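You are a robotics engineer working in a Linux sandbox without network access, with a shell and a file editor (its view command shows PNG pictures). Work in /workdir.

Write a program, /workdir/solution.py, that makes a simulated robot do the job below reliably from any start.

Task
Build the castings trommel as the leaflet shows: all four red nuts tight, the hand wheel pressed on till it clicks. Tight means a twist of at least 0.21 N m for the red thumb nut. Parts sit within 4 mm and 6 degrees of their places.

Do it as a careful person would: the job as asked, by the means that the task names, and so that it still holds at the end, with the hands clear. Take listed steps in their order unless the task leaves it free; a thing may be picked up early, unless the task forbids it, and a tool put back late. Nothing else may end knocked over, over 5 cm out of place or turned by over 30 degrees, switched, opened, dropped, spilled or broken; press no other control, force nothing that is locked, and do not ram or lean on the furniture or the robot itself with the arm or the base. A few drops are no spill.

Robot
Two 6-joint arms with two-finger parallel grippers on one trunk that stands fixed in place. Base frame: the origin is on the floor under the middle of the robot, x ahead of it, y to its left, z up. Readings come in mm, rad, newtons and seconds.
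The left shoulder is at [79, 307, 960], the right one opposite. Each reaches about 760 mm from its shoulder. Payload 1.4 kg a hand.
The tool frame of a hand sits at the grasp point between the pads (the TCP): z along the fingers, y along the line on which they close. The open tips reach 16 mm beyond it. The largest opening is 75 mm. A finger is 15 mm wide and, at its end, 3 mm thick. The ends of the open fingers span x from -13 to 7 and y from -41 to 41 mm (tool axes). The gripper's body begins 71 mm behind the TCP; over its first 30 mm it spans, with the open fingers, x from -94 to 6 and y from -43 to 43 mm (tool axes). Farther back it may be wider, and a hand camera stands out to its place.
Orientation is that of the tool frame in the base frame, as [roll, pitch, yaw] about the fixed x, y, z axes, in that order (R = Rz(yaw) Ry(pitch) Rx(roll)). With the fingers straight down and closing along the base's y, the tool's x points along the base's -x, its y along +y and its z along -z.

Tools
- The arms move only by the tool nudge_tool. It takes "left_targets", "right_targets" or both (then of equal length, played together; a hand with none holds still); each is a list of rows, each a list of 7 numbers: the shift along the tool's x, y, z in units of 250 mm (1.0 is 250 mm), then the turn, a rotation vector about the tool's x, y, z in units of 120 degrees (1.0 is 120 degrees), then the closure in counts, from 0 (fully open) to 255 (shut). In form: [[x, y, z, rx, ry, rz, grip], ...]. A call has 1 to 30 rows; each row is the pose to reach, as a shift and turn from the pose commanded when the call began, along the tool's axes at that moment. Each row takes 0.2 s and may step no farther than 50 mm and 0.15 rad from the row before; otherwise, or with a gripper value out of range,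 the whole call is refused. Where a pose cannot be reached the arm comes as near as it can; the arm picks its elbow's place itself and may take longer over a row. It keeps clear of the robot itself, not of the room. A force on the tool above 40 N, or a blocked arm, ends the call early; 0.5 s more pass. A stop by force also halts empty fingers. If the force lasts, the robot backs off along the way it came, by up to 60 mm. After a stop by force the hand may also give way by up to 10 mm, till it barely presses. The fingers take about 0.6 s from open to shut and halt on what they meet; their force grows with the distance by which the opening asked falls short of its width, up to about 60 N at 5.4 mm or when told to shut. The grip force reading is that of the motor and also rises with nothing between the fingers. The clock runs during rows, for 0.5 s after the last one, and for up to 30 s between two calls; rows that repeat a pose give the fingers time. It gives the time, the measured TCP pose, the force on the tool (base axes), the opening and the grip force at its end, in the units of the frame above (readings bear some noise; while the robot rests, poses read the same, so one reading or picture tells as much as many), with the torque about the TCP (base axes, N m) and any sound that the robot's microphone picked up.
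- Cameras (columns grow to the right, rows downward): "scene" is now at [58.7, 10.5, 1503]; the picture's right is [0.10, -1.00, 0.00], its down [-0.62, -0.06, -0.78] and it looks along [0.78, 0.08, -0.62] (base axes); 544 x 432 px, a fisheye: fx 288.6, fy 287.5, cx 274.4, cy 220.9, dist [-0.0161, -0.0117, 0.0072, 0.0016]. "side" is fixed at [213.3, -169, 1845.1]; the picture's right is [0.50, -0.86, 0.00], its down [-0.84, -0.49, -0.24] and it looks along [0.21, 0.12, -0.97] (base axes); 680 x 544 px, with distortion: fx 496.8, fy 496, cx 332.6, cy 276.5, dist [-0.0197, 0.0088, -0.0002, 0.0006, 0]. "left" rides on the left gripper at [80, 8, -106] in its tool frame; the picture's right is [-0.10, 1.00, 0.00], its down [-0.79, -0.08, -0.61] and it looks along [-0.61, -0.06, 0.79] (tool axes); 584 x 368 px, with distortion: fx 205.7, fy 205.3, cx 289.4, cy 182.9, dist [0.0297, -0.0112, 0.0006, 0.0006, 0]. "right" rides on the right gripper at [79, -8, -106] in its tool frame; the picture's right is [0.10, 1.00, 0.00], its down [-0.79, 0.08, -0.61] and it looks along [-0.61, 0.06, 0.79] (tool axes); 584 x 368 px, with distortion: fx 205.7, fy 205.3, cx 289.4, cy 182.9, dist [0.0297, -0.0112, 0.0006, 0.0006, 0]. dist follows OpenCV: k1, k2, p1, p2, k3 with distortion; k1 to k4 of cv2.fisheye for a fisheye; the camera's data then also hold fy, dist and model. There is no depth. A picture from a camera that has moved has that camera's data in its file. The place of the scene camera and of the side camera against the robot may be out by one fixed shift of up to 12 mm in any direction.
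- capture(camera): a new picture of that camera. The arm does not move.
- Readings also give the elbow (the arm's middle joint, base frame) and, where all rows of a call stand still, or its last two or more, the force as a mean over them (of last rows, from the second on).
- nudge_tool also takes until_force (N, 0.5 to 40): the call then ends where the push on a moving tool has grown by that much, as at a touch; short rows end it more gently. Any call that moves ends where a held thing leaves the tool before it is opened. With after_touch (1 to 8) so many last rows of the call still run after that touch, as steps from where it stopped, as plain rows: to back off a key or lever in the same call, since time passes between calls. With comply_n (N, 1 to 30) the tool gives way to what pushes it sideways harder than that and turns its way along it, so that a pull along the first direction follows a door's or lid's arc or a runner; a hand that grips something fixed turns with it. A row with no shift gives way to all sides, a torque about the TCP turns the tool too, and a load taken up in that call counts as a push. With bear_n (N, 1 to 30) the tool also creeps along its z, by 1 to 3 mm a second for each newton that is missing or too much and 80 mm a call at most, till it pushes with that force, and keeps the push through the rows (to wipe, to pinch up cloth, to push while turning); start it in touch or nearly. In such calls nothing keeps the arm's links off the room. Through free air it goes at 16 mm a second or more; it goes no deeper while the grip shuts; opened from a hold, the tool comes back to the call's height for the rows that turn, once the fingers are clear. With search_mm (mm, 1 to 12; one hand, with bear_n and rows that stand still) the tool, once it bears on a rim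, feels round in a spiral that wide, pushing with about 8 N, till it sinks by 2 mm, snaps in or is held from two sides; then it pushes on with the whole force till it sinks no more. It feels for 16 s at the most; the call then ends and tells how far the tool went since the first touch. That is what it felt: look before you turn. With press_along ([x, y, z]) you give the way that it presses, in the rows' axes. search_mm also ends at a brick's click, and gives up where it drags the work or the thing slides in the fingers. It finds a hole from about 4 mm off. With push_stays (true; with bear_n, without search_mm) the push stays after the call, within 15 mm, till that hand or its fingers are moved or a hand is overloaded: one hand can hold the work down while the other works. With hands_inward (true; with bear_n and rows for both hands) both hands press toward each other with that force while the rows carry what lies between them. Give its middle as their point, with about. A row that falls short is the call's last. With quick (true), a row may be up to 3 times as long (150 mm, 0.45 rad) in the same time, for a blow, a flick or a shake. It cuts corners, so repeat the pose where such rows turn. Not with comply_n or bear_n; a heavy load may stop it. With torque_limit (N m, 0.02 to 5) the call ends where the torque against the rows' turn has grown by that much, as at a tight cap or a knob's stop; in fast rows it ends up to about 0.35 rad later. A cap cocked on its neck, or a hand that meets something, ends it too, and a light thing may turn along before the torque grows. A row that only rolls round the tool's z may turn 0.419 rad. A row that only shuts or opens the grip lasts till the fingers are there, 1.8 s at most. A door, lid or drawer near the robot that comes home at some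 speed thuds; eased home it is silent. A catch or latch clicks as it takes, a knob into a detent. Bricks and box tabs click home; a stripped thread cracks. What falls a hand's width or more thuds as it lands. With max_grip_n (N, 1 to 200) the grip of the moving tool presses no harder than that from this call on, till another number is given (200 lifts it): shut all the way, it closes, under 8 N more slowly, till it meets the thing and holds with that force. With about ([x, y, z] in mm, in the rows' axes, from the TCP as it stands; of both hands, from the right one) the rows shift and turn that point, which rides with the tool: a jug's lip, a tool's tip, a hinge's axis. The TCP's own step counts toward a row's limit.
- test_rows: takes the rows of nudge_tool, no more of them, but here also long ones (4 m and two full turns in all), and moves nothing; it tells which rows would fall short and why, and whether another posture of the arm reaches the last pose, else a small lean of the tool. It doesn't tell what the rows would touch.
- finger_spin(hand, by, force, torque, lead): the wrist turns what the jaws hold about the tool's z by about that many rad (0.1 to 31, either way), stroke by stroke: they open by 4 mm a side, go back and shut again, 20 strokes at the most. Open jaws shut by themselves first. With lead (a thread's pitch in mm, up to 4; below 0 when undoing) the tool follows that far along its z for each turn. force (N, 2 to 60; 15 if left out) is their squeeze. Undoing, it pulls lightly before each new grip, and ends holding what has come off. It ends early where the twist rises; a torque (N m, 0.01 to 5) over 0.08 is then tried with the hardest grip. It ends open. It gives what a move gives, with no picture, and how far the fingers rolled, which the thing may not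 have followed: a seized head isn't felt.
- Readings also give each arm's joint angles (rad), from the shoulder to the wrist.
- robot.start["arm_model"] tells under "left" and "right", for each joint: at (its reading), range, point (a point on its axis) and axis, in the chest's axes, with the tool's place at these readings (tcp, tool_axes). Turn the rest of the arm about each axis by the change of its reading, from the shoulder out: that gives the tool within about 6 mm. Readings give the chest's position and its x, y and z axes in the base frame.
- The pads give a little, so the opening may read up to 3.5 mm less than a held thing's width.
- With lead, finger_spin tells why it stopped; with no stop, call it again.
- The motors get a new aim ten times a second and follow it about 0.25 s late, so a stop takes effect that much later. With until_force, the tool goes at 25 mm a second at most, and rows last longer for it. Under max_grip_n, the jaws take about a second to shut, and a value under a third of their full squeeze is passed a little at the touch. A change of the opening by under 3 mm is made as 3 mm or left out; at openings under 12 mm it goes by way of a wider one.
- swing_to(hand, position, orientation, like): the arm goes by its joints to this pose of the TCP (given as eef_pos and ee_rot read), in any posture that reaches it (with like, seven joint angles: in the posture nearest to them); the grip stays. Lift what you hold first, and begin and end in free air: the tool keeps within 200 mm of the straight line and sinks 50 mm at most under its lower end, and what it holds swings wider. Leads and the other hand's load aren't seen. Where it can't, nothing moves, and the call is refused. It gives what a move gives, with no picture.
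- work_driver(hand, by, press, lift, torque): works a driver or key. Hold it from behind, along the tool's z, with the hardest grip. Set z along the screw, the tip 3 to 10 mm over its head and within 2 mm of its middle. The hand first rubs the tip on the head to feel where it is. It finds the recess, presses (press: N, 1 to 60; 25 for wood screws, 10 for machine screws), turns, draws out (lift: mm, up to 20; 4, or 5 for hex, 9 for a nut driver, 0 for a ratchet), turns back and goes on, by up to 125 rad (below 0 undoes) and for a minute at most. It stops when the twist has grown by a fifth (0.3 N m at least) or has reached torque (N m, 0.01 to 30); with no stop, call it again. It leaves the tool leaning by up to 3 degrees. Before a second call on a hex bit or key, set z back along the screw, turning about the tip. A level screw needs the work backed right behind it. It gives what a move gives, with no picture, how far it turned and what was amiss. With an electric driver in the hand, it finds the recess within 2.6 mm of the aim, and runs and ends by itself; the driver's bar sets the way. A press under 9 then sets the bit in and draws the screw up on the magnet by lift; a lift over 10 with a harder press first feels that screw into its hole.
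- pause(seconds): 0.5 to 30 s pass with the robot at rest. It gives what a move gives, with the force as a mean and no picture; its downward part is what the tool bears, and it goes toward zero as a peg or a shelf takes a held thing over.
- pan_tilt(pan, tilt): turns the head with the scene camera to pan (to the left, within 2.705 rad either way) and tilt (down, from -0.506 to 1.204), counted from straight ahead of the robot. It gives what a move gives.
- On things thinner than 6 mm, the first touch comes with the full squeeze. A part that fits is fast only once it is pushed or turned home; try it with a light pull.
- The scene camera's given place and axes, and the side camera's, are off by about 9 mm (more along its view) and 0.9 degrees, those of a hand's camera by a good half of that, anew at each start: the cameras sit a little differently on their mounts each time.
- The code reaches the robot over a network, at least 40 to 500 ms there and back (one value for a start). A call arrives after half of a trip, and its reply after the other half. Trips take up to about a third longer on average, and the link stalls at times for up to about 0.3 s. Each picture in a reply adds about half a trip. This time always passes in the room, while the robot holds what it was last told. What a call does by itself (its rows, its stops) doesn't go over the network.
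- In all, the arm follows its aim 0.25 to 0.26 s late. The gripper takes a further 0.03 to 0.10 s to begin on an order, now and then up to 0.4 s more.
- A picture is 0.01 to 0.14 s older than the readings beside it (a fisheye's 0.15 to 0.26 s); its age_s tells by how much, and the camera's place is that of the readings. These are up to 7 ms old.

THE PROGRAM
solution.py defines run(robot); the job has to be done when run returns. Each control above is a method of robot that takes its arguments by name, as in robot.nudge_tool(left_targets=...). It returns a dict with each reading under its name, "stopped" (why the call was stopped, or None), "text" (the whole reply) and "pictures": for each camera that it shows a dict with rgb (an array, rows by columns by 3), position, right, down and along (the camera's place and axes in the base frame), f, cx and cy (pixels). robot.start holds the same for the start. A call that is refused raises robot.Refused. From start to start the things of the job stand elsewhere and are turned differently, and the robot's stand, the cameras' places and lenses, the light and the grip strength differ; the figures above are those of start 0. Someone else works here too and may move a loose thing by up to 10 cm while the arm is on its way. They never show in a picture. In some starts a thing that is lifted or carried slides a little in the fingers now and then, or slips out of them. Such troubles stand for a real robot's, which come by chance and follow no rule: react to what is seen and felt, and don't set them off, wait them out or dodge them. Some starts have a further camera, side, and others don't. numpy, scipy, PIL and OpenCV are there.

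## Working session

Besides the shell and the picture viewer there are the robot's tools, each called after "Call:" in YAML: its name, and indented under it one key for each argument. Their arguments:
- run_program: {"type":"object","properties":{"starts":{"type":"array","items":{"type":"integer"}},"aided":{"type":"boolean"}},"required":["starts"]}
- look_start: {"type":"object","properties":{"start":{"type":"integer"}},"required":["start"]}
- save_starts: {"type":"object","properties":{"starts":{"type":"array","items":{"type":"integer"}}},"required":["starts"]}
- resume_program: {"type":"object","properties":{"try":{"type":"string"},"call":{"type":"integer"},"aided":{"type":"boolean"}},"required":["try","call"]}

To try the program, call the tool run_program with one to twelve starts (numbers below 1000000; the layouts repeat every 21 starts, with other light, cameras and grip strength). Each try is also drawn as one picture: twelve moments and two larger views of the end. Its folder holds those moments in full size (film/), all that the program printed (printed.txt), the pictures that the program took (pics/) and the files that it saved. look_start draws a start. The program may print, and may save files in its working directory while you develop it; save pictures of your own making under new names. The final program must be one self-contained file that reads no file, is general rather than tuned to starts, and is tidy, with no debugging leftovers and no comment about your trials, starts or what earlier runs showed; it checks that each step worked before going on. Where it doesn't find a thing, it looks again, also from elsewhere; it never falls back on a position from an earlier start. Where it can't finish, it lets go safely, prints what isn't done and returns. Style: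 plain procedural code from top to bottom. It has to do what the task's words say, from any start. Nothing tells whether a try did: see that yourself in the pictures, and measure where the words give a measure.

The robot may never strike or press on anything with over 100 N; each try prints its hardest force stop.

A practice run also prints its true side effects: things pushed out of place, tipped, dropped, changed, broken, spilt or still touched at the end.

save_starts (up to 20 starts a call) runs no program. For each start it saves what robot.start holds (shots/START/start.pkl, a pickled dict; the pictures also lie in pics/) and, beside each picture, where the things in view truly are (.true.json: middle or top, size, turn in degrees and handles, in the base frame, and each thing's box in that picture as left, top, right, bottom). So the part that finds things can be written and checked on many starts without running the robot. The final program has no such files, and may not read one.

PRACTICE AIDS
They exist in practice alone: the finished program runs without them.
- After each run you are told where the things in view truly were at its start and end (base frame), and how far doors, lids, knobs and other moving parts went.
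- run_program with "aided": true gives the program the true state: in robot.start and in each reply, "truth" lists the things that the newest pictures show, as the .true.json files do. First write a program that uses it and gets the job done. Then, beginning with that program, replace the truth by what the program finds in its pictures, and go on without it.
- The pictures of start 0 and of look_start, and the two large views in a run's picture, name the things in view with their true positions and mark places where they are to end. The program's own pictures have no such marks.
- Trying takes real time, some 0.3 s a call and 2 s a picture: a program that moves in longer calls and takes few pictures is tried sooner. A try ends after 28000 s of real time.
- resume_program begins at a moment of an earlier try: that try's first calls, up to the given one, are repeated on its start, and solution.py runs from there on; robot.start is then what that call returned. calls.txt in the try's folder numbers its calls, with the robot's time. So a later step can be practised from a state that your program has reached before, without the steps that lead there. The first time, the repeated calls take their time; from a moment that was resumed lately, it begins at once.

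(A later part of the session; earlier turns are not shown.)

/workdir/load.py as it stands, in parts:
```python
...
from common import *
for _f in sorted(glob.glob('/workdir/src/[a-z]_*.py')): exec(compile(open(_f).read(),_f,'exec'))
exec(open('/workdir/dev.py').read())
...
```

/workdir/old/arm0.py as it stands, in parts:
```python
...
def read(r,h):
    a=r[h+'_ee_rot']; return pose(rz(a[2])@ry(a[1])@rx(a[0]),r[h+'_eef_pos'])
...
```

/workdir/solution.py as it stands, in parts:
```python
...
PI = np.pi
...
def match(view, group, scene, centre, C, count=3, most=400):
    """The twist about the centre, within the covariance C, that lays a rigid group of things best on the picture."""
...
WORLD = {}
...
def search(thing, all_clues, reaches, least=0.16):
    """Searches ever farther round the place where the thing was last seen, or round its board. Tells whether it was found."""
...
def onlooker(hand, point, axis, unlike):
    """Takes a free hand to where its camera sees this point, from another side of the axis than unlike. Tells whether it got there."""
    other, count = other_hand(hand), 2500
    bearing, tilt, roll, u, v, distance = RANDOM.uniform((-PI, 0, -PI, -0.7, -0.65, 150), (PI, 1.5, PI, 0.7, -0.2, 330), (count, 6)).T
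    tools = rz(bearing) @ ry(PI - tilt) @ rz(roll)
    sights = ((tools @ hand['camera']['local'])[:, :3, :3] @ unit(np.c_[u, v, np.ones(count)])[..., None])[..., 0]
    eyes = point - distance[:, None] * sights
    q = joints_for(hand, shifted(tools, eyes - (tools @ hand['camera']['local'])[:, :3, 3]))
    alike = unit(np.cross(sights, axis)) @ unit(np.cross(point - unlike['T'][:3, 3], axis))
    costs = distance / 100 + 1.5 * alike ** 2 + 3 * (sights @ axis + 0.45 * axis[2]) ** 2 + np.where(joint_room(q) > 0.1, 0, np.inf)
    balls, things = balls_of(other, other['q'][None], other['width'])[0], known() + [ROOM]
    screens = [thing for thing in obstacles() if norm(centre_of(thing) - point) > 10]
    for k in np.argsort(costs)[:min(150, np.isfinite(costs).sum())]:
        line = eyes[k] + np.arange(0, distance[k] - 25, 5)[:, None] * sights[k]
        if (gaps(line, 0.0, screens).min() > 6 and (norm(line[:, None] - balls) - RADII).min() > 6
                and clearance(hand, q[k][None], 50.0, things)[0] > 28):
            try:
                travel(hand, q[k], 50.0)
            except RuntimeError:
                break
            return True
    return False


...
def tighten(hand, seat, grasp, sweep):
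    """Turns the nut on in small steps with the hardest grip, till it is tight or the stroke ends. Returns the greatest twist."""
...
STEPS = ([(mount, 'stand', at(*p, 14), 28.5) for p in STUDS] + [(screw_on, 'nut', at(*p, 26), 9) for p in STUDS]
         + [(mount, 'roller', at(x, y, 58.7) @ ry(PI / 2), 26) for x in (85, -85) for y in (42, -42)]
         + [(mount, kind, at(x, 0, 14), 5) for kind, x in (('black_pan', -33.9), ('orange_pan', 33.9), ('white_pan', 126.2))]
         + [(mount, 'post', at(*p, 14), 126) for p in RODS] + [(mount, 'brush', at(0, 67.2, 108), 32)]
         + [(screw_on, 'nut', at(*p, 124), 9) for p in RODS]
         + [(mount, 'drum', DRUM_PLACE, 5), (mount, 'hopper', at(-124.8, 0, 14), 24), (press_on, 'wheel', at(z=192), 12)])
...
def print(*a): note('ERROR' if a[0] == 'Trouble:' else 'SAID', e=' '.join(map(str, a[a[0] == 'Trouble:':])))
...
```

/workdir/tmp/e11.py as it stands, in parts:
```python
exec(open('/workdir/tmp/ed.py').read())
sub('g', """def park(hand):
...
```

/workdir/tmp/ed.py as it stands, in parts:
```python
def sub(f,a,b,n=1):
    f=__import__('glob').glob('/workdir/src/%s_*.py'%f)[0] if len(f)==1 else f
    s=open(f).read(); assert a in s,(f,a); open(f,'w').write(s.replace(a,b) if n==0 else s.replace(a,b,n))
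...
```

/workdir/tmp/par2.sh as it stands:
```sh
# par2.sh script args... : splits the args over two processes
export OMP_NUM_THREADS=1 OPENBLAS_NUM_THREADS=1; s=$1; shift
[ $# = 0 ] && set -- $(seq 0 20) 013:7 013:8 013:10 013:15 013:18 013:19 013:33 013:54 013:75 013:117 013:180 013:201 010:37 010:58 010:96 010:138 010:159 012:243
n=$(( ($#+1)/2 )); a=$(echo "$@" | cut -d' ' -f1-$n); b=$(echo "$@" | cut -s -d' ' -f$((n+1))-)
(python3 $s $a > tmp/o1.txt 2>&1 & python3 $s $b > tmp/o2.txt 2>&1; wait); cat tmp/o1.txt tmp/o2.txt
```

```bash
cd /workdir && cat src/k_work.py src/l_job.py; cat dev/harness.py
```

```text
# ---------------------------------------------------------------- the bed

FEET = np.array([(x, y, 0) for x in (-140, 140) for y in (-80, 80)])
HANDLES = np.array([(x, y, 34) for x, y in STUDS])
STUD_GRASPS = (spins(24)[:, None] @ [grasp['G'] for grasp in pinches([DOWN], 7, 12, flips=[0], most=10)]).reshape(-1, 4, 4)


def plan_drag(beds):
    """The best grasps for the two hands on the two studs while the bed goes through these poses, and their cost."""
    bed, choices, big = the('bed'), [], RADII > 9
    for hand, handle in zip(WORLD['hands'], HANDLES):
        tools = at(*apply(beds, handle).T)[:, None] @ STUD_GRASPS
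        costs = np.max([tool_costs(hand, row, 22.0, 5 * Z, obstacles(bed) + [dict(bed, T=T), ROOM]) for row, T in zip(tools, beds)], 0)
        costs += 4 * np.maximum(0.45 - joint_room(joints_for(hand, tools)), 0).max(0)
        best = np.argsort(costs)[:40]
        ends = tools[[0, -1]][:, best]
        balls = [balls_of(hand, joints_for(hand, row), 22.0)[:, big] for row in np.r_[tools[:, best], shifted(ends, way_back(ends))]]
        choices.append((costs[best], tools[0, best], np.float32(balls)))
    (left_costs, left_tools, left_balls), (right_costs, right_tools, right_balls) = choices
    gap = np.min([(norm(a[:, None, :, None] - b[None, :, None]) - RADII[big] - RADII[big, None]).min((2, 3))
                  for a, b in zip(left_balls, right_balls)], 0)
    costs = left_costs[:, None] + right_costs + np.where(gap > 12, 0.003 * np.maximum(55 - gap, 0) ** 2, np.inf)
    i, k = np.unravel_index(costs.argmin(), costs.shape)
    note('drag option', cost=costs[i, k], gap=gap[i, k], tilts=np.array([angle(T[:3, 2], -Z) for T in (left_tools[i], right_tools[k])]) / DEG)
    return costs[i, k], [inv(bed['T']) @ left_tools[i], inv(bed['T']) @ right_tools[k]]


def drag_bed(goal):
    """Slides the bed by its two studs, bearing part of its weight, as far toward the goal as one hold allows."""
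    bed, hands = the('bed'), WORLD['hands']
    for share in (1, 0.55, 0.3):
        end = between(bed['T'], goal, share)
        cost, grasps = plan_drag(np.array([between(bed['T'], end, s) for s in np.linspace(0, 1, 6)]))
        if cost < 4:
            break
    if cost == np.inf:
        raise RuntimeError('the hands cannot both reach the bed')
    for hand, grasp in sorted(zip(hands, grasps), key=lambda pair: -(bed['T'] @ pair[1])[0, 3]):
        reach_for(hand, bed, grasp, 22.0)
        set_fingers(hand, SHUT, max_grip_n=200)
        if hand['width'] < 2:
            raise RuntimeError('the fingers missed a stud of the bed')
    start, tools, pull = bed['T'], [hand['T'] for hand in hands], 5.0
    first = apply(start, HANDLES)
    now = start
    for _ in range(40):
        way = norm(apply(end, HANDLES) - apply(now, HANDLES)).max()
        if way < 6:
            break
        ahead = between(now, end, min(15 / way, 1))
        slide, step = unit(apply(ahead, FEET) - apply(now, FEET)), apply(ahead, HANDLES) - apply(now, HANDLES)
        moment, arms = np.cross(FEET @ now[:3, :3].T, slide).mean(0), HANDLES * X @ ahead[:3, :3].T
        forces = pull / 2 * (slide.mean(0) + np.cross(moment, arms) / norm(arms[0]) ** 2) * [1, 1, 0]
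        forces += min(0.8 * pull, 7) * Z
        together(hands, [leading(hand, [shifted(tool, by)], force)[0]
                         for hand, tool, by, force in zip(hands, tools, apply(ahead, HANDLES) - first, forces)])
        if min(hand['width'] for hand in hands) < 2:
            break
        studs = np.array([apply(hand['T'] @ inv(tool), point) for hand, tool, point in zip(hands, tools, first)])
        missing = ((apply(ahead, HANDLES) - studs) * step).sum() / np.sqrt(2 * (step ** 2).sum())
        pull = np.clip(pull + 0.08 * missing, 3, 20)
        now = at(*studs.mean(0)[:2], start[2, 3]) @ rz(np.arctan2(*(studs[1] - studs[0])[1::-1]))
        note('drag', now=np.r_[now[:2, 3], yaw_of(now) / DEG], pull=pull, F=norm(forces), z=studs[:, 2] - first[:, 2], w=np.array([h['width'] for h in hands]))
    ease(hands)
    suppose(bed, now, spread(6, 6, 0.3, 0.1, 0.1, 4), bed)
    for board in things_of(*BOARDS):
        board['found'] = False
    for hand in hands:
        measure(snapshot(hand['camera']), [bed], 0.3, rough=2)
    for board in things_of(*BOARDS):
        loosen(board, spread(10, 10, 0.1, 0.05, 0.05, 3))
    for hand in hands:
        open_up(hand)
    note('dragged', bed=np.r_[bed['T'][:2, 3], yaw_of(bed['T']) / DEG], end=np.r_[end[:2, 3], yaw_of(end) / DEG])


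def askew():
    return abs(wrap(yaw_of(the('bed')['T']) + PI / 2))


def place_bed():
    """Turns the bed to face the robot and draws it within easy reach, once the parts in its way are set aside."""
    bed, front, WORLD['sweep'] = the('bed'), table_front(), []
    y, near = np.mean([board['T'][1, 3] for board in things_of(*BOARDS)]), np.clip(front + 110, 410, 430)
    if askew() < 12 * DEG and bed['T'][0, 3] < near + 48:
        return
    mind_tall_things()
    stages = [at(near, y, bed['T'][2, 3]) @ rz(-PI / 2)]
    if askew() > 25 * DEG:
        stages.insert(0, at(max(min(bed['T'][0, 3], front + 175) - near, 0)) @ stages[0])
    WORLD['sweep'] = [between(A, B, s) for A, B in zip([bed['T']] + stages, stages) for s in np.linspace(0, 1, 15)]
    for thing in sorted(loose_parts(), key=lambda thing: -centre_of(thing)[2]):
        skin = apply(thing['T'], skin_of(thing))
        if under_bed(skin, 10).any() and ground_under(skin).min() == TABLE:
            set_aside(thing)
    for hand in WORLD['hands']:
        park(hand)
    for stage, most in zip(stages, (40, 25)[-len(stages):]):
        for _ in range(4):
            if norm(apply(stage, HANDLES) - apply(bed['T'], HANDLES)).max() > most:
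                drag_bed(stage)
    WORLD['sweep'] = []
    take_stock()
    if askew() > 12 * DEG or bed['T'][0, 3] > near + 48:
        raise RuntimeError('the bed has not come within easy reach')


# ---------------------------------------------------------------- the nuts

THREAD, PITCH = 7.5, 1.25
RUNNING_GRIP = 25.0
# The twist that a tight nut must show: the 0.21 N m asked for, the joints' friction in the reading, and a margin.
TIGHT = 0.95
SEATED = 0.38


def plan_strokes(nut, seat):
    """The hand, the angle of the longest clear stroke, and the tool's pose at its middle in the frame of the nut's seat."""
    grasps, options = np.array([grasp['G'] for grasp in NUT_GRASPS]), []
    poses = at(z=1) @ spins(48)[:, None] @ grasps
    for hand in WORLD['hands']:
        costs = tool_costs(hand, seat @ poses, 39.0, 8 * Z, obstacles(nut) + [ROOM], poses.size)
        handy = (1 - 1.3 * (grasps[:, 0, 2] ** 2 + grasps[:, 1, 2] ** 2)) / (1 + whim(costs.shape) + whim(1))
        for count in range(5, 26):
            worst, sweep = costs[(np.arange(48)[:, None] + np.arange(count)) % 48].max(1), (count - 1) * PI / 24
            worth = count * handy / (1 + 0.6 * worst) * ((count < 8) | (worst < 0.35))
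            first, k = np.unravel_index(worth.argmax(), worth.shape)
            options.append((worth.max(), hand, sweep, rz(sweep / 2) @ poses[first, k]))
    worth, hand, sweep, grasp = max(options, key=lambda option: option[0])
    note('plan strokes', hand=hand['name'], cost=sweep / DEG, k=int(round(angle(grasp[:3, 2], -Z) / DEG)), spot=False, closing=np.arctan2(grasp[1, 1], grasp[0, 1]) / DEG)
    if worth == 0:
        raise RuntimeError('there is no room to turn a nut')
    return hand, sweep, grasp


def stroke(hand, seat, grasp, first, last, grip):
    """Opens the fingers, takes them to the first angle about the nut, shuts them and turns the nut on to the last."""
    now = yaw_of(inv(seat) @ hand['T'] @ inv(grasp))
    back, forth = (np.linspace(a, b, int(abs(b - a) / 0.33) + 2)[1:] for a, b in ((now, first), (first, last)))
    poses = plain_pose(hand, aimed(hand, leading(hand, seat @ rz(np.r_[back, forth]) @ grasp, -Z)))
    legs = [rows_to(hand['aim'], [plain_pose(hand, hand['q'])], turn=0.42)]
    for leg in (poses[:len(back)], poses[[len(back) - 1]], poses[len(back) - 1:]):
        legs.append(rows_to(legs[-1][-1], leg, turn=0.42))
    done = play([(hand, sum(legs, []), np.repeat([hand['opening'], 38, 38, SHUT], [len(leg) for leg in legs]))], quick=True, max_grip_n=grip)
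    miss = (inv(seat) @ hand['T'] - rz(last) @ grasp)[:3, 3]
    note('stroke', by=(first - last) / DEG, M=hand['torque'][2], w=hand['width'], miss=miss)
    if not (done and 23 < hand['width'] < 32 and miss[2] < 7 and norm(miss) < 15):
        raise RuntimeError('the fingers have lost their hold on a nut')


def run_down(hand, seat, grasp, sweep, height, doubtful):
    """Runs the nut down from this height with a grip that slips before it can harm the thread, in short strokes over the doubtful end."""
    twists = [0.0]
    while height > 0 and not (twists[-1] > SEATED and (height < doubtful or twists[-2] > SEATED)):
        turn = sweep if height - sweep * PITCH / (2 * PI) > doubtful else min(sweep, PI / 4)
        stroke(hand, seat, grasp, turn / 2, -turn / 2, RUNNING_GRIP)
        height -= turn * PITCH / (2 * PI)
        twists.append(hand['torque'][2])
    note('run down', left=height)


def tighten(hand, seat, grasp, sweep):
    """Turns the nut on in small steps with the hardest grip, till it is tight or the stroke ends. Returns the greatest twist."""
    stroke(hand, seat, grasp, sweep / 2, sweep / 2, 200)
    tool, turn, twists = inv(seat) @ hand['T'], 0.0, [0.0]
    while turn < sweep and twists[-1] < TIGHT:
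        turn += np.clip((TIGHT + 0.3 - twists[-1]) / 8, 0.05, 0.12)
        if not follow(hand, leading(hand, [seat @ rz(-turn) @ tool])):
            raise RuntimeError('the arm was stopped at a nut')
        twists.append(hand['torque'][2])
    note('snug', w=hand['width'], r=np.rint(100 * np.array(twists[1:])).astype(int))
    ease([hand])
    return max(twists)


def nut_height(hand, nut, goal, guess):
    """Measures how high the nut is over its seat."""
    bed = goal['base']
    T = bed['T'] @ goal['place'] @ at(z=guess) @ rz(yaw_of(inv(bed['T']) @ hand['T'] @ ACROSS))
    suppose(nut, T, spread(0.4, 0.4, 2.5, 0.7, 0.7, 15), bed, bed)
    seen = measure(look(hand['camera'], bed), [nut], 0.3)['good']
    note('nut height first', h=offset_of(nut, goal)[2], seen=seen)
    if not (seen and offset_of(nut, goal)[2] < guess + 2) and not inspect(nut) and not seen:
        suppose(nut, nut['T'], NUDGED, GROUND)
        nut['found'] = False
        raise RuntimeError('a nut has come off')
    note('nut height', h=offset_of(nut, goal)[2])
    return offset_of(nut, goal)[2]


def screw_on(nut, goal):
    """Sets the nut on its thread, runs it down and tightens it."""
    bed, fresh = goal['base'], not nut['on']
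    if fresh:
        mount(nut, dict(goal, place=goal['place'] @ at(z=THREAD)))
    hand, sweep, grasp = plan_strokes(nut, bed['T'] @ goal['place'])
    park(other_hand(hand))
    tool = bed['T'] @ goal['place'] @ grasp
    if not fresh:
        travel(hand, joints_for(hand, shifted(tool, way_back(tool))), 44.0)
    height = THREAD if fresh else nut_height(hand, nut, goal, THREAD / 2)
    reach_for(hand, bed, goal['place'] @ grasp, 44.0)
    seat, twists, tight = bed['T'] @ goal['place'], [], False
    run_down(hand, seat, grasp, sweep, *((height + 0.3, 0.9 * PITCH) if fresh else (height + 1.5, 3.0)))
    while len(twists) < 9 and not tight:
        twists.append(tighten(hand, seat, grasp, min(sweep, PI / 2)))
        tight = twists[-1] >= TIGHT or sum(twist > 0.7 * TIGHT for twist in twists) > 3
    open_up(hand)
    if not tight or nut_height(hand, nut, goal, 0) > 2.5:
        raise RuntimeError('a nut is not tight on its seat')


# ---------------------------------------------------------------- the hand wheel

DRUM_PLACE = at(-90, 0, 115.8) @ ry(PI / 2)


def hold_drum(hand, drum):
    """Takes the drum by the top of its ring at the feed end and holds it down on the rollers."""
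    costs, tools = pick_costs(hand, drum, drum['T'], [dict(grasp, G=at(z=-85) @ grasp['G']) for grasp in RING_GRASPS])
    if costs.min() == np.inf:
        raise RuntimeError('the drum cannot be held')
    reach_for(hand, drum, inv(drum['T']) @ tools.reshape(-1, 4, 4)[(costs - 0.5 * tools[..., 2, 3]).argmin()], 28.0)
    set_fingers(hand, SHUT, max_grip_n=200)
    if not 5 < hand['width'] < 13:
        raise RuntimeError('the fingers missed the drum')
    tool = hand['T']
    together([hand], leading(hand, [shifted(tool, -Z)], -6 * Z), 0.02)
    return tool


def centre_drum(hand, tool):
    """Slides the drum, which the hand holds by its ring, to the middle of its play between the flanges."""
    bed, push = the('bed'), 0.0
    for _ in range(8):
        look(hand['camera'], bed)
        miss = STUDS[0][0] - apply(inv(bed['T']) @ hand['T'], PADS)[0]
        note('centre', miss=miss)
        if abs(miss) < 1.0:
            break
        push = np.clip(push + 0.3 * miss, -4, 4) * (push * miss >= 0)
        along = bed['T'][:3, 0]
        glide(hand, shifted(tool, (miss + (hand['T'] - tool)[:3, 3] @ along) * along), 2, push * along)


def squeeze(wheel, goal, ring, force):
    """Pushes the wheel onto the shaft, or pulls it, while the other hand holds against it. Returns the wheel's height over its place."""
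    hand, axis, height = wheel['hand'], axis_of(goal), max(offset_of(wheel, goal)[2], 0)
    helper = other_hand(hand)
    together([hand, helper], [leading(hand, [tool_at(wheel, goal, height - np.sign(force))], -force * axis)[0],
                              leading(helper, [shifted(ring, -Z)], 0.9 * force * axis - (5 + 0.3 * abs(force)) * Z)[0]], 0.02)
    note('press', F=force, off=offset_of(wheel, goal), tilt=misfit(wheel, goal)[1] / DEG, helper=(helper['T'] - ring)[:3, 3], w=helper['width'])
    return offset_of(wheel, goal)[2]


def press_on(wheel, goal):
    """Presses the wheel onto the shaft till it clicks, tries it with a light pull, and sets the drum right again."""
    drum = goal['base']
    if not wheel['on']:
        fetch(wheel, goal)
        hand, goal = wheel['hand'], bring_over(wheel, goal)
        helper, clicks = other_hand(hand), WORLD['clicks']
        approach(hand, tool_at(wheel, goal, goal['entry']), 12 * axis_of(goal), 8)
        look_on(wheel, goal)
        ring = hold_drum(helper, drum)
        enter(wheel, goal)
        for force in range(6, 37, 3):
            if squeeze(wheel, goal, ring, force) > 16 - force > 0 or WORLD['clicks'] > clicks:
                break
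        ease([hand, helper])
        fast = all(squeeze(wheel, goal, ring, -pull) < 4 + 0.6 * pull for pull in ([5] if WORLD['clicks'] > clicks else [5, 10]))
        ease([hand, helper])
        if not fast:
            glide(hand, tool_at(wheel, goal, goal['entry'] + 12), 4)
            raise RuntimeError('the wheel is not fast on the shaft')
        open_up(hand)
        suppose(wheel, drum['T'] @ goal['place'], NUDGED / 4, drum, drum)
    else:
        helper = WORLD['hands'][0]
        ring = hold_drum(helper, drum)
    centre_drum(helper, ring)
    open_up(helper)
    check_place(helper, drum, dict(base=the('bed'), place=DRUM_PLACE))


# ---------------------------------------------------------------- the job

# The leaflet's steps: what is done, to which part, its place on the bed (the wheel's on the drum), and from what height it goes on.
STEPS = ([(mount, 'stand', at(*p, 14), 28.5) for p in STUDS] + [(screw_on, 'nut', at(*p, 26), 9) for p in STUDS]
         + [(mount, 'roller', at(x, y, 58.7) @ ry(PI / 2), 26) for x in (85, -85) for y in (42, -42)]
         + [(mount, kind, at(x, 0, 14), 5) for kind, x in (('black_pan', -33.9), ('orange_pan', 33.9), ('white_pan', 126.2))]
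         + [(mount, 'post', at(*p, 14), 126) for p in RODS] + [(mount, 'brush', at(0, 67.2, 108), 32)]
         + [(screw_on, 'nut', at(*p, 124), 9) for p in RODS]
         + [(mount, 'drum', DRUM_PLACE, 5), (mount, 'hopper', at(-124.8, 0, 14), 24), (press_on, 'wheel', at(z=192), 12)])


def clear_hands():
    """Lets go of whatever the hands hold, a loose thing on a free spot, and takes them out of the way."""
    hands = WORLD['hands']
    ease([hand for hand in hands if hand['opening'] == SHUT] or hands)
    for hand in hands:
        if not hand['holds'] and clearance(hand, hand['q'][None], hand['width'], obstacles(), alone=True)[0] < 8:
            open_up(hand)
    for hand in sorted(hands, key=lambda hand: bool(hand['holds'])):
        if hand['holds']:
            set_down(hand['holds'], handiest_spot(hand, hand['holds'], inv(hand['holds']['local']), hand['width']))
        park(hand)


def persist(action, *arguments, tries=5):
    """Does a step, and begins it anew with clear hands if it goes wrong. Tells whether it worked."""
    for attempt in range(tries):
        WORLD['setbacks'] = attempt
        try:
            if attempt:
                clear_hands()
                mind_landmarks()
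            action(*arguments)
            return True
        except (RuntimeError, WORLD['robot'].Refused) as trouble:
            print('Trouble:', trouble)
    return False


def do_step(action, thing, goal):
    loosen(the('bed'), spread(0.7, 0.7, 0.05, 0.02, 0.02, 0.25))
    mind_tall_things()
    action(thing, goal)


def build():
    """Goes through the leaflet. Returns the kinds of the parts that are not in place."""
    if not (persist(take_stock) and persist(place_bed)):
        return [kind for _, kind, _, _ in STEPS]
    for number, (action, kind, place, entry) in enumerate(STEPS):
        goal = dict(base=the('drum' if kind == 'wheel' else 'bed'), place=place, entry=entry)
        thing = min((thing for thing in things_of(kind) if not thing['on']),
                    key=lambda thing: (not thing['found'], kind == 'nut' and thing['T'][2, 2] < 0.9, norm(offset_of(thing, goal))))
        if not persist(do_step, action, thing, goal):
            return [kind for _, kind, _, _ in STEPS[number:]]
    return []


def run(robot):
    wake_up(robot)
    undone = build()
    persist(clear_hands)
    print('Not done: ' + ', '.join(undone) if undone else 'The trommel is built.')


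# ======== dev harness
import pickle, os, time, sys, traceback, glob
DEV = dict(n=0, f=open('log.txt', 'w', buffering=1), snaps=open('snaps.pkl', 'wb'), t=0, t0=time.time(), pending=None, truth=[], fits=[])
np.set_printoptions(precision=1, suppress=True, linewidth=200)
cv2.setNumThreads(1)
START = int(os.getcwd().split('start')[-1].split('_')[0])
def note(tag, **k):
    DEV['f'].write('%4d %5.0f %s %s\n' % (DEV['n'], DEV['t'], tag, ' '.join('%s=%s' % (a, '%.2f' % b if isinstance(b, float) else b) for a, b in k.items())))
def _flush():
    p = DEV['pending']
    if p:
        p.update(cam=p['cam']['T'], things=[(t['kind'], t['T'], bool(t['hand'])) for t in known()], hands=[(h['T'], h['width'], h['q'], h['errors']) for h in WORLD['hands']], fits=DEV['fits'])
        pickle.dump(p, DEV['snaps']); DEV['snaps'].flush()
        note('  .pic', c=p['name'], f=' '.join('%s:%.2f(%.1f)' % f for f in DEV['fits']))
    DEV.update(pending=None, fits=[])
_call = call
def call(name, **k):
    _flush()
    r = _call(name, **k); DEV['n'] += 1; DEV['t'] = r.get('t', DEV['t'])
    if r.get('stopped') or 'out of reach' in r['text'] or any(w in r['text'] for w in ('heard', 'sound', 'click', 'thud', 'crack')) or name == 'finger_spin' or 'search_mm' in k:
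        note('!! ' + name, stopped=r.get('stopped'), text=' | '.join(l for l in r['text'].split('\n') if not any(l.startswith(a) for a in ('left_', 'right_', 'chest', 't:', 'head'))))
    if name == 'capture':
        pic = r['pictures'][k['camera']]
        cam = WORLD.get('head', dict(T=None)) if k['camera'] == 'scene' else WORLD['hands'][k['camera'] == 'right']['camera']
        DEV['pending'] = dict(n=DEV['n'], name=k['camera'], cam=cam, truth=r.get('truth'), pic={a: b for a, b in pic.items() if a != 'rgb'}, png=cv2.imencode('.png', pic['rgb'], [16, 1])[1])
    else:
        pickle.dump(dict(n=DEV['n'], call=name, k=k, r={a: b for a, b in r.items() if a not in ('pictures', 'truth')}, q=[h['q'] for h in WORLD['hands']], aim=[h.get('aim') for h in WORLD['hands']]), DEV['snaps'])
    return r
_measure = measure
def measure(view, group, *a, **k):
    f = _measure(view, group, *a, **k)
    DEV['fits'].append((group[0].get('kind', 'fing')[:5] + '+' * (len(group) > 1), f['score'], norm(f['d'][:3])))
    return f
def checkpoint(tag):
    _flush(); keep = {k: v for k, v in WORLD.items() if k not in ('robot', 'views')}
    pickle.dump(keep, open('cp_%d.pkl' % DEV['n'], 'wb')); note('== ' + tag, real='%.0f' % (time.time() - DEV['t0']), cpu='%.0f' % time.process_time())
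def print(*a): note('ERROR' if a[0] == 'Trouble:' else 'SAID', e=' '.join(map(str, a[a[0] == 'Trouble:':])))
_persist = persist
def persist(action, *a, **k):
    r = _persist(action, *a, **k); checkpoint('%s %s' % (a[1]['kind'] if a else action.__name__, r)); return r
_take_stock = take_stock
def take_stock():
    _take_stock()
    note('found', r=' '.join('%s%s' % (t['kind'][:3], '%.0f' % (100 * max(r[0] for r in t['results'])) if t.get('results') else '') + '?' * (not t['found']) for t in WORLD['things']), marks=np.array([np.r_[t['T'][:2, 3], yaw_of(t['T']) / DEG] for t in things_of('table', *LANDMARKS)]).ravel())
def begin(robot, resume=None):
    WORLD['robot'] = robot
    if robot.start.get('t', 1) > 0:
        WORLD.update(pickle.load(open(resume, 'rb')), views=[]); DEV['n'] = int(resume.split('cp_')[-1][:-4])
        for t in WORLD['things']: t['shape'] = SHAPES[t['kind']]
        return True
    wake_up(robot); persist(take_stock)
def step(i):
    action, kind, place, entry = STEPS[i]
    goal = dict(base=the('drum' if kind == 'wheel' else 'bed'), place=place, entry=entry)
    return action, min((t for t in things_of(kind) if not t['on']), key=lambda t: (not t['found'], norm(offset_of(t, goal)))), goal
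def do(*ii, tries=3):
    for i in ii:
        s = step(i)
        if not persist(do_step, *s, tries=tries): raise RuntimeError('gave up')
    return s
full_run = run
def run(robot):
    try: experiment(robot)
    except Exception: note('CRASH', e=traceback.format_exc())
    _flush(); DEV['snaps'].close()
```

```bash
cd /workdir && ls runs | tail -14 && ls runs/018_start1147 | head -40 && head -5 runs/018_start1147/calls.txt && grep -n "note(\|'results'\|'red'\]" src/*.py | cut -c1-150 && cat tmp/fk.sh && cat tmp/ed.py && df -h /workdir | tail -1
```

```text
017_start1130
017_start1149
018_start1134
018_start1136
018_start1138
018_start1141
018_start1142
018_start1144
018_start1145
018_start1147
018_start1150
018_start1152
018_start1153
018_start1154
calls.txt
cp_106.pkl
cp_122.pkl
cp_209.pkl
cp_23.pkl
cp_374.pkl
cp_391.pkl
cp_407.pkl
cp_423.pkl
cp_442.pkl
cp_459.pkl
cp_476.pkl
cp_493.pkl
cp_513.pkl
cp_534.pkl
cp_551.pkl
cp_605.pkl
cp_667.pkl
cp_700.pkl
cp_717.pkl
cp_781.pkl
cp_786.pkl
cp_90.pkl
film
film.png
log.txt
pics
printed.txt
snaps.pkl
solution.py
1 3.8 s nudge_tool
2 6.5 s nudge_tool
3 7.7 s pan_tilt
4 8.8 s pause
5 8.9 s capture
src/f_find.py:210:    note('hub', votes=np.array(votes))
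src/f_find.py:222:            thing['results'].append((np.sqrt(score) * fit, score, fit, rest[2, 2], T))
src/f_find.py:233:        due = norm(cast([dict(nut, T=T)], eye, unit(points - eye))[2] - PAINTS['red']) < 0.01
src/f_find.py:244:    thing['results'] = []
src/f_find.py:254:        thing['red'] = [(f[0], redness(thing, f[1], all_clues), f[1][:3, 2]) for f in [best] + fits]
src/f_find.py:286:    note('ends', fits=100 * np.array(fits))
src/g_move.py:205:    note('route', short=best[0], top=true_pose(hand, best[1])[:, 2, 3].max()) if hand['holds'] or best[0] < -1 else 0
src/g_move.py:248:        note('hang', by=(miss @ hand['aim'] - hand['aim'])[:3, 3], turn=norm(logr(miss)) / DEG)
src/h_plan.py:212:    note('plan ' + thing['kind'], hand=hand['name'], cost=cost, k=k, spot=spot is not None)
src/i_look.py:107:            note('board', fit=100 * fit_at(board, board['T']))
src/i_look.py:200:        note('tall', kind=thing['kind'], hidden=hidden, score=score)
src/j_act.py:36:        note('at grasp', miss=(inv(tool) @ hand['T'])[:3, 3])
src/j_act.py:48:    note('shut', width=hand['width'], due=plan['width'])
src/j_act.py:54:        note('lifted', short=lift - (hand['T'] - start)[2, 3])
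src/j_act.py:91:    note('watch', s=np.array([o[0] for o in options]) * 100, moved=twist_of(inv(hand['T']) @ best[1] @ inv(thing['T']) @ hand['T'], PA
src/j_act.py:166:        note('look on', s=np.array(scores) * 100)
src/j_act.py:181:    note('down', off=offset_of(thing, goal))
src/j_act.py:188:            note('shaken', off=offset_of(thing, goal))
src/j_act.py:203:        note('hover', off=offset_of(thing, goal) - entry * Z, attempt=attempt)
src/j_act.py:207:        note('peck', off=offset_of(thing, goal) - entry * Z)
src/j_act.py:213:            note('rub', off=offset_of(thing, goal) - entry * Z)
src/j_act.py:257:    note('misfit ' + thing['kind'], found=thing['found'], shift=shift @ the('bed')['T'][:3, :3], turn=turn / DEG)
src/k_work.py:26:    note('drag option', cost=costs[i, k], gap=gap[i, k], tilts=np.array([angle(T[:3, 2], -Z) for T in (left_tools[i], right_tools[k])
src/k_work.py:65:        note('drag', now=np.r_[now[:2, 3], yaw_of(now) / DEG], pull=pull, F=norm(forces), z=studs[:, 2] - first[:, 2], w=np.array([h[
src/k_work.py:76:    note('dragged', bed=np.r_[bed['T'][:2, 3], yaw_of(bed['T']) / DEG], end=np.r_[end[:2, 3], yaw_of(end) / DEG])
src/k_work.py:132:    note('plan strokes', hand=hand['name'], cost=sweep / DEG, k=int(round(angle(grasp[:3, 2], -Z) / DEG)), spot=False, closing=np.ar
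src/k_work.py:148:    note('stroke', by=(first - last) / DEG, M=hand['torque'][2], w=hand['width'], miss=miss)
src/k_work.py:161:    note('run down', left=height)
src/k_work.py:173:    note('snug', w=hand['width'], r=np.rint(100 * np.array(twists[1:])).astype(int))
src/k_work.py:184:    note('nut height first', h=offset_of(nut, goal)[2], seen=seen)
src/k_work.py:189:    note('nut height', h=offset_of(nut, goal)[2])
src/k_work.py:240:        note('centre', miss=miss)
src/k_work.py:254:    note('press', F=force, off=offset_of(wheel, goal), tilt=misfit(wheel, goal)[1] / DEG, helper=(helper['T'] - ring)[:3, 3], w=help
sh tmp/par2.sh tmp/fake.py "$@" | sed 's/#[0-9]*//g; s/ \([lr]\)\([0-9]\)/\1\2/g; s/[a-z]*[lr][01]\.[0-9] //g; s/D([^)]*) //g; s/str[lr][0-9.]* //g' | cut -c1-260

def sub(f,a,b,n=1):
    f=__import__('glob').glob('/workdir/src/%s_*.py'%f)[0] if len(f)==1 else f
    s=open(f).read(); assert a in s,(f,a); open(f,'w').write(s.replace(a,b) if n==0 else s.replace(a,b,n))
def cut(f,a,b,new):
    f=__import__('glob').glob('/workdir/src/%s_*.py'%f)[0] if len(f)==1 else f
    s=open(f).read(); i=s.index(a); j=s.index(b,i+1) if b else len(s); open(f,'w').write(s[:i]+new+s[j:])
/dev/vda        252G   14G   68G  18% /
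```

```bash
cd /workdir && grep -v "\.pic" runs/018_start1147/log.txt | tail -75 | cut -c1-170; cat tmp/fake.py | head -120
```

```text
 701  1565 plan hopper hand=left cost=0.00 k=20 spot=False
 705  1577 hang by=[ 0.  -3.6  1.1] turn=0.73
 706  1580 at grasp miss=[-0.7 -0.4 -0.4]
 707  1581 shut width=55.40 due=56
 708  1582 lifted short=-1.90
 708  1582 route short=0.46 top=1058.37
 710  1588 watch s=[36.9 31.1 34.  33. ] moved=[-1.  -0.3  0.1  0.9  0.6  1.2] slid=False
 711  1590 hang by=[-0.   2.1 -1.1] turn=0.52
 712  1590 watch s=[37.1 30.9 31.5 24.8] moved=[-0.2 -0.2  0.1  0.1  0.1  0.2] slid=False
 712  1590 hover off=[-2.4 -1.5  5.2] attempt=0
 713  1594 peck off=[-2.9 -1.5 -5.2]
 714  1596 down off=[-0.5 -0.9 -0. ]
 717  1600 misfit hopper found=True shift=[-0.  -0.9 -0.3] turn=1.04
 717  1600 == hopper True real=3067 cpu=109
 717  1600 plan wheel hand=right cost=0.13 k=4 spot=False
 721  1612 hang by=[ 2.7  1.3 -3.5] turn=0.90
 722  1614 at grasp miss=[-0.5  0.7  0.5]
 723  1616 shut width=51.80 due=54.40
 724  1618 lifted short=-2.66
 724  1618 route short=1.00 top=920.01
 726  1623 watch s=[45.3 36.7 35.6 35. ] moved=[ 2.2  0.4  1.   0.8 -1.   0.2] slid=False
 727  1626 hang by=[2.6 0.1 3.6] turn=1.25
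 729  1631 look on s=[40.4 32.9]
 732  1639 hang by=[3.5 0.8 2.8] turn=0.15
 733  1641 at grasp miss=[1.6 0.4 1.1]
 736  1646 hang by=[-1.1  0.6  0.1] turn=1.13
 737  1646 watch s=[43.  34.1 37.8 33.1] moved=[ 0.4 -0.1 -0.5  0.1 -0.8 -0.4] slid=False
 737  1646 hover off=[ 1.1 -0.9  5.5] attempt=0
 738  1649 peck off=[-0.8 -0.4 -1.1]
 739  1656 rub off=[ 1.9  0.6 -1.7]
 740  1658 hang by=[0.5 1.1 0.2] turn=1.21
 741  1658 watch s=[46.6 31.6 39.8 37.8] moved=[ 0.5 -0.  -0.5 -0.1 -0.9 -0.2] slid=False
 741  1658 hover off=[-0.6 -0.6  4.8] attempt=1
 742  1662 peck off=[ 0.8  0.1 -1.9]
 743  1668 rub off=[ 2.2 -1.1 -2.3]
 744  1671 hang by=[-0.4 -0.6  0.6] turn=1.07
 745  1671 watch s=[43.  34.5 38.8 36.2] moved=[ 0.2  0.1 -0.3  0.2 -0.5  0.3] slid=False
 745  1671 hover off=[ 0.3 -1.1  6.6] attempt=2
 746  1674 peck off=[ 0.7 -1.1 -2.1]
 747  1681 rub off=[ 4.  -0.1 -2.3]
 748  1683 hang by=[-1.1  1.  -0.5] turn=1.20
 749  1683 watch s=[45.5 34.6 37.7 37.5] moved=[ 0.3 -0.  -0.4 -0.  -0.6 -0.1] slid=False
 749  1683 hover off=[ 1.2 -0.2  5. ] attempt=3
 750  1687 peck off=[ 0.   0.7 -2. ]
 751  1693 rub off=[ 1.7 -1.5 -2.5]
 752  1696 hang by=[ 1.  -0.4 -1.5] turn=1.09
 753  1696 watch s=[40.2 31.  34.6 32.2] moved=[ 0.5 -0.1 -0.6 -0.3 -0.5 -0.1] slid=False
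 753  1696 hover off=[-0.5  1.6  6.4] attempt=4
 754  1700 peck off=[-0.4 -1.8 -2.7]
 755  1706 rub off=[ 1.3 -2.  -2.8]
 756  1708 hang by=[ 0.2 -0.5  2. ] turn=1.17
 757  1708 watch s=[41.5 32.9 34.9 34. ] moved=[ 0.6 -0.  -0.7 -0.2 -0.6 -0. ] slid=False
 757  1708 hover off=[-0.5 -2.4  6.4] attempt=5
 758  1712 peck off=[ 3.5 -1.4 -3. ]
 759  1718 rub off=[ 1.1  0.5 -3. ]
 760  1721 hang by=[-0.5  0.3 -1.5] turn=1.06
 761  1721 watch s=[44.1 32.1 34.8 34.7] moved=[ 0.2  0.1 -0.3 -0.  -0.4  0.1] slid=False
 761  1721 hover off=[0.9 0.9 5.7] attempt=6
 762  1724 peck off=[-0.9  1.7 -4.1]
 763  1726 down off=[-0.7  1.8  0.8]
 764  1728 press F=6 off=[ 1.4  0.6 -0.6] tilt=0.58 helper=[-0.6 -2.2 -1. ] w=9.70
 765  1729 press F=9 off=[ 0.7  0.4 -1.5] tilt=0.39 helper=[-1.4 -2.  -1.1] w=9.70
 766  1730 press F=12 off=[ 1.7  0.  -2.1] tilt=0.51 helper=[-0.9 -3.1 -1.3] w=9.70
 767  1732 press F=15 off=[ 1.2 -0.3 -2.5] tilt=0.56 helper=[-1.  -4.1 -1.3] w=9.70
 768  1733 press F=18 off=[ 1.8 -0.6 -3. ] tilt=0.51 helper=[-0.7 -5.2 -1.7] w=9.70
 769  1734 press F=21 off=[ 2.3 -1.  -3.7] tilt=0.60 helper=[-1.9 -5.8 -1.2] w=9.70
 770  1736 press F=24 off=[ 2.1 -1.2 -3.9] tilt=0.53 helper=[-0.9 -6.7 -1.5] w=9.70
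 771  1737 !! nudge_tool stopped=None text=left joints allow a turn about the tool's z of: [2.443, -1.745] | right joints allow a turn about the tool's z of: [2.967, -1.0
 771  1737 press F=27 off=[ 2.8 -1.  -4.5] tilt=0.76 helper=[-1.6 -7.9 -1.6] w=9.70
 774  1743 press F=-5 off=[-2.5  1.1  3.5] tilt=1.07 helper=[-0.9  2.8 -1.2] w=9.70
 778  1748 centre miss=0.98
 781  1752 misfit drum found=True shift=[ 0.9 -1.4  0.5] turn=0.83
 781  1752 == wheel True real=3652 cpu=115
 786  1763 == clear_hands True real=3660 cpu=115
 786  1763 SAID e=The trommel is built.
# smoke test of solution.py (dev build) with a kinematic fake robot: python3 tmp/fake.py START...
import sys,os,pickle,time
for S in map(int,sys.argv[1:]):
    d='/tmp/fk_start%d'%S; os.makedirs(d,exist_ok=True); os.chdir(d); G={'__name__':'sol'}
    exec(compile(open('/workdir/solution.py').read(),'solution.py','exec'),G)
    exec('''
class Robot:
    Refused=ValueError; t=0
    def __init__(s):
        s.h=[dict(shoulder=np.array([60,300*k,960.]),q=PARKED*[k,1,1,1,1,1],w=75.,side=k,name=n) for k,n in((1,'left'),(-1,'right'))]; s.start=s.reply()
    def reply(s,text=''):
        r=dict(t=s.t,stopped=None,text=text)
        for h in s.h:
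            T=plain_pose(h,h['q']); q=h['q']; k=-h['side']; n=h['name']
            r.update({n+'_eef_pos':T[:3,3],n+'_ee_rot':Rotation.from_matrix(T[:3,:3]).as_euler('xyz'),n+'_width':h['w'],n+'_ft_torque':[0,0,0.1 if getattr(s,'quick',0) else 1.0],n+'_force':[0,0,0],n+'_joint angles':[k*q[0],q[1],0,q[2],q[3],k*q[4]+PI/2,k*q[5]]})
        return r
    def nudge_tool(s,**k):
        s.quick=k.get('quick')
        for h in s.h:
            rows=k.get(h['name']+'_targets')
            if rows:
                rows=np.array(rows); assert 1<=len(rows)<=30 and np.isfinite(rows).all(); P=np.array([np.eye(4)]+[pose(rotv(r[3:6]*120*DEG),r[:3]*250) for r in rows]); D=inv(P[:-1])@P[1:]; f=3 if k.get('quick') else 1
                assert norm(D[:,:3,3]).max()<50*f and Rotation.from_matrix(D[:,:3,:3]).magnitude().max()<.15*f
                h['q']=plain_joints(h,plain_pose(h,h['q'])@P[-1]); o=(255-rows[-1,6])/3.4; h['w']=o if o>0.1 else 27.6 if k.get('quick') else h['w'] if h.get('shut') else WORLD.pop('due',9.); h['shut']=o<=0.1; n=len(rows)
        s.t+=n*.2+.9; return s.reply('heard: click' if len([a for a in k if 'targets' in a])>1 else '')
    def pause(s,**k): return s.reply()
    pan_tilt=pause
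    def capture(s,camera):
        s.t+=.6; return dict(s.reply(),pictures={camera:dict(rgb=np.zeros((368,584,3),np.uint8),right=X,down=Y,along=Z,position=0*X,f=205.,cx=290.,cy=183.)})
def match(view,group,scene,centre,C,count=3,most=400):
    np.linalg.cholesky(C+1e-12*np.eye(6)); return dict(d=np.zeros(6),centre=centre,info=inv(spread(1,1,1,1,1,1)),pull=np.zeros(6),score=.6,count=50)
def take_stock():
    if WORLD.get('stocked'): return [park(h) for h in WORLD['hands']]
    r=WORLD['robot']; WORLD.update(pickle.load(open('/workdir/tmp/d%d.pkl'%(START%21),'rb')),robot=r,stocked=True); WORLD['head']=[b for b in WORLD['blocks'] if b.get('name')=='scene'][0]
    for t in WORLD['things']: t['shape']=SHAPES[t['kind']]
    for b in WORLD['blocks']:
        if 'hand' in b: b.setdefault('on',b['hand'])
    note_readings(r.reply())
    for h in WORLD['hands']: h.update(aim=plain_pose(h,h['q']),looks=0)
def find(t,*a,**k):
    if t['kind'] in LEANING and t['T'][2,2]>.9 and t['T'][2,3]>0: suppose(t,at(*t['T'][:2,3],ground_under(t['T'][:3,3]))@rz(yaw_of(t['T'])),NUDGED,GROUND)
    t['found']=t['T'][2,3]>0; return t['found']
def find_in_holder(t): return False
def fresh_clues(): return []
def keep_view(v): WORLD['views'].append(v)
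def rub(hand,tool,axis,*a,_r=rub,**k): _r(hand,tool,axis,*a,**k); glide(hand,shifted(tool,-5*axis))
def pick_up(t,p,_p=pick_up): WORLD['due']=p['width']; _p(t,p)
BACKLASH=BACKLASH*1e-3; STIFFNESS=STIFFNESS*30
def checkpoint(tag): pass
def _flush(): pass
t0=time.time(); R=Robot(); run(R)
L=open('log.txt').read()
import re
out=['%s %s%.1f#%s%s'%(m[0][:3],m[1][0],float(m[2]),m[3],'*'*(m[4]=='True')) if m[0] else 'ERR(%s)'%m[5] if m[5] else 'D(%s)'%m[6].replace('gap=','').replace('tilts=','') for m in re.findall(r'plan (\\w+) hand=(\\w+) cost=(\\S+) k=(\\d+) spot=(\\w+)|ERROR e=(.*)|drag option cost=(.*)',L)]
__import__('builtins').print(START,'cpu %.0f sim %.0f'%(time.time()-t0,R.t),' '.join(out),L[L.index('CRASH'):][-700:] if 'CRASH' in L else '',flush=True)
''',G)
```

```bash
cd /workdir && export OMP_NUM_THREADS=1 OPENBLAS_NUM_THREADS=1 && cat > tmp/e1.py <<'EOF'
exec(open('/workdir/tmp/ed.py').read())
sub('k', """    seat, twists, tight = bed['T'] @ goal['place'], [], False
""", """    seat, turn, twists, tight = bed['T'] @ goal['place'], min(sweep, PI / 2), [], False
""")
sub('k', """    while len(twists) < 9 and not tight:
        twists.append(tighten(hand, seat, grasp, min(sweep, PI / 2)))
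""", """    while len(twists) * turn < 4.4 * PI and not tight:
        twists.append(tighten(hand, seat, grasp, turn))
""")
sub('k', """        raise RuntimeError('a nut is not tight on its seat')
""", """        raise RuntimeError('a nut is not tight on its seat')
    print(f'The nut is tight: the wrist reads {max(twists):.2f} N m.')
""")
sub('k', """            raise RuntimeError('the wheel is not fast on the shaft')
""", """            raise RuntimeError('the wheel is not fast on the shaft')
        print('The wheel holds against a pull;', 'it clicked.' if WORLD['clicks'] > clicks else 'no click was heard.')
""")
sub('i', "[:min(150, np.isfinite(costs).sum())]", "[:min(400, np.isfinite(costs).sum())]")
sub('l', """            return [kind for _, kind, _, _ in STEPS[number:]]
""", """            return [kind for _, kind, _, _ in STEPS[number:]]
        print('In place:', kind)
""")
EOF
python3 tmp/e1.py
cat > final.py <<'EOF'
# builds the tidy solution.py from src
import glob, re, ast
s = ''.join(open(f).read() for f in sorted(glob.glob('/workdir/src/[a-z]_*.py')))
s = ''.join(l for l in s.splitlines(True) if not re.match(r"\s*(note\(|thing\['results'\]|thing\['red'\])", l))
s = re.sub(r'\n{4,}', '\n\n\n', s)
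s = re.sub(r'([^\n])\n\n?(# -----)', r'\1\n\n\n\2', s)
ast.parse(s)
open('/workdir/solution.py', 'w').write(s.rstrip('\n') + '\n')
print(len(s.splitlines()), 'lines')
EOF
python3 final.py && python3 -m pyflakes solution.py 2>&1 | head; cat > tmp/unused.py <<'EOF'
import ast,re,collections
s=open('/workdir/solution.py').read(); t=ast.parse(s)
loads=collections.Counter(n.id for n in ast.walk(t) if isinstance(n,ast.Name) and isinstance(n.ctx,ast.Load))
import builtins
defined=set(dir(builtins))
for n in ast.walk(t):
    if isinstance(n,ast.Name) and isinstance(n.ctx,ast.Store): defined.add(n.id)
    if isinstance(n,ast.FunctionDef): defined.add(n.name)
    if isinstance(n,ast.arg): defined.add(n.arg)
    if isinstance(n,ast.alias): defined.add(n.asname or n.name)
print('undefined',[k for k in loads if k not in defined])
for n in t.body:
    if isinstance(n,ast.FunctionDef):
        if not loads[n.name]: print('unused fn',n.name)
        st={x.id for x in ast.walk(n) if isinstance(x,ast.Name) and isinstance(x.ctx,ast.Store)}|{a.arg for a in n.args.args}
        ld={x.id for x in ast.walk(n) if isinstance(x,ast.Name) and isinstance(x.ctx,ast.Load)}
        for k in st-ld-{'_'}: print('unused',k,'in',n.name)
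    elif isinstance(n,ast.Assign):
        for x in ast.walk(n):
            if isinstance(x,ast.Name) and isinstance(x.ctx,ast.Store) and not loads[x.id]: print('unused global',x.id)
keys=collections.Counter(k.arg for n in ast.walk(t) if isinstance(n,ast.Call) and (getattr(n.func,'id','')=='dict' or getattr(n.func,'attr','')=='update') for k in n.keywords)
for k in keys:
    if k and not re.search("['\"]%s['\"]"%k,s): print('unused key',k)
print('max line',max(map(len,s.splitlines())), sum(len(l)>150 for l in s.splitlines()))
EOF
python3 tmp/unused.py
```

```text
2295 lines
python3.13: No module named pyflakes
undefined ['trouble']
unused global _
unused global _
unused fn run
unused key index
unused key miss
unused key used
unused key J
unused key edge
unused key count
unused key member
max line 151 1
```

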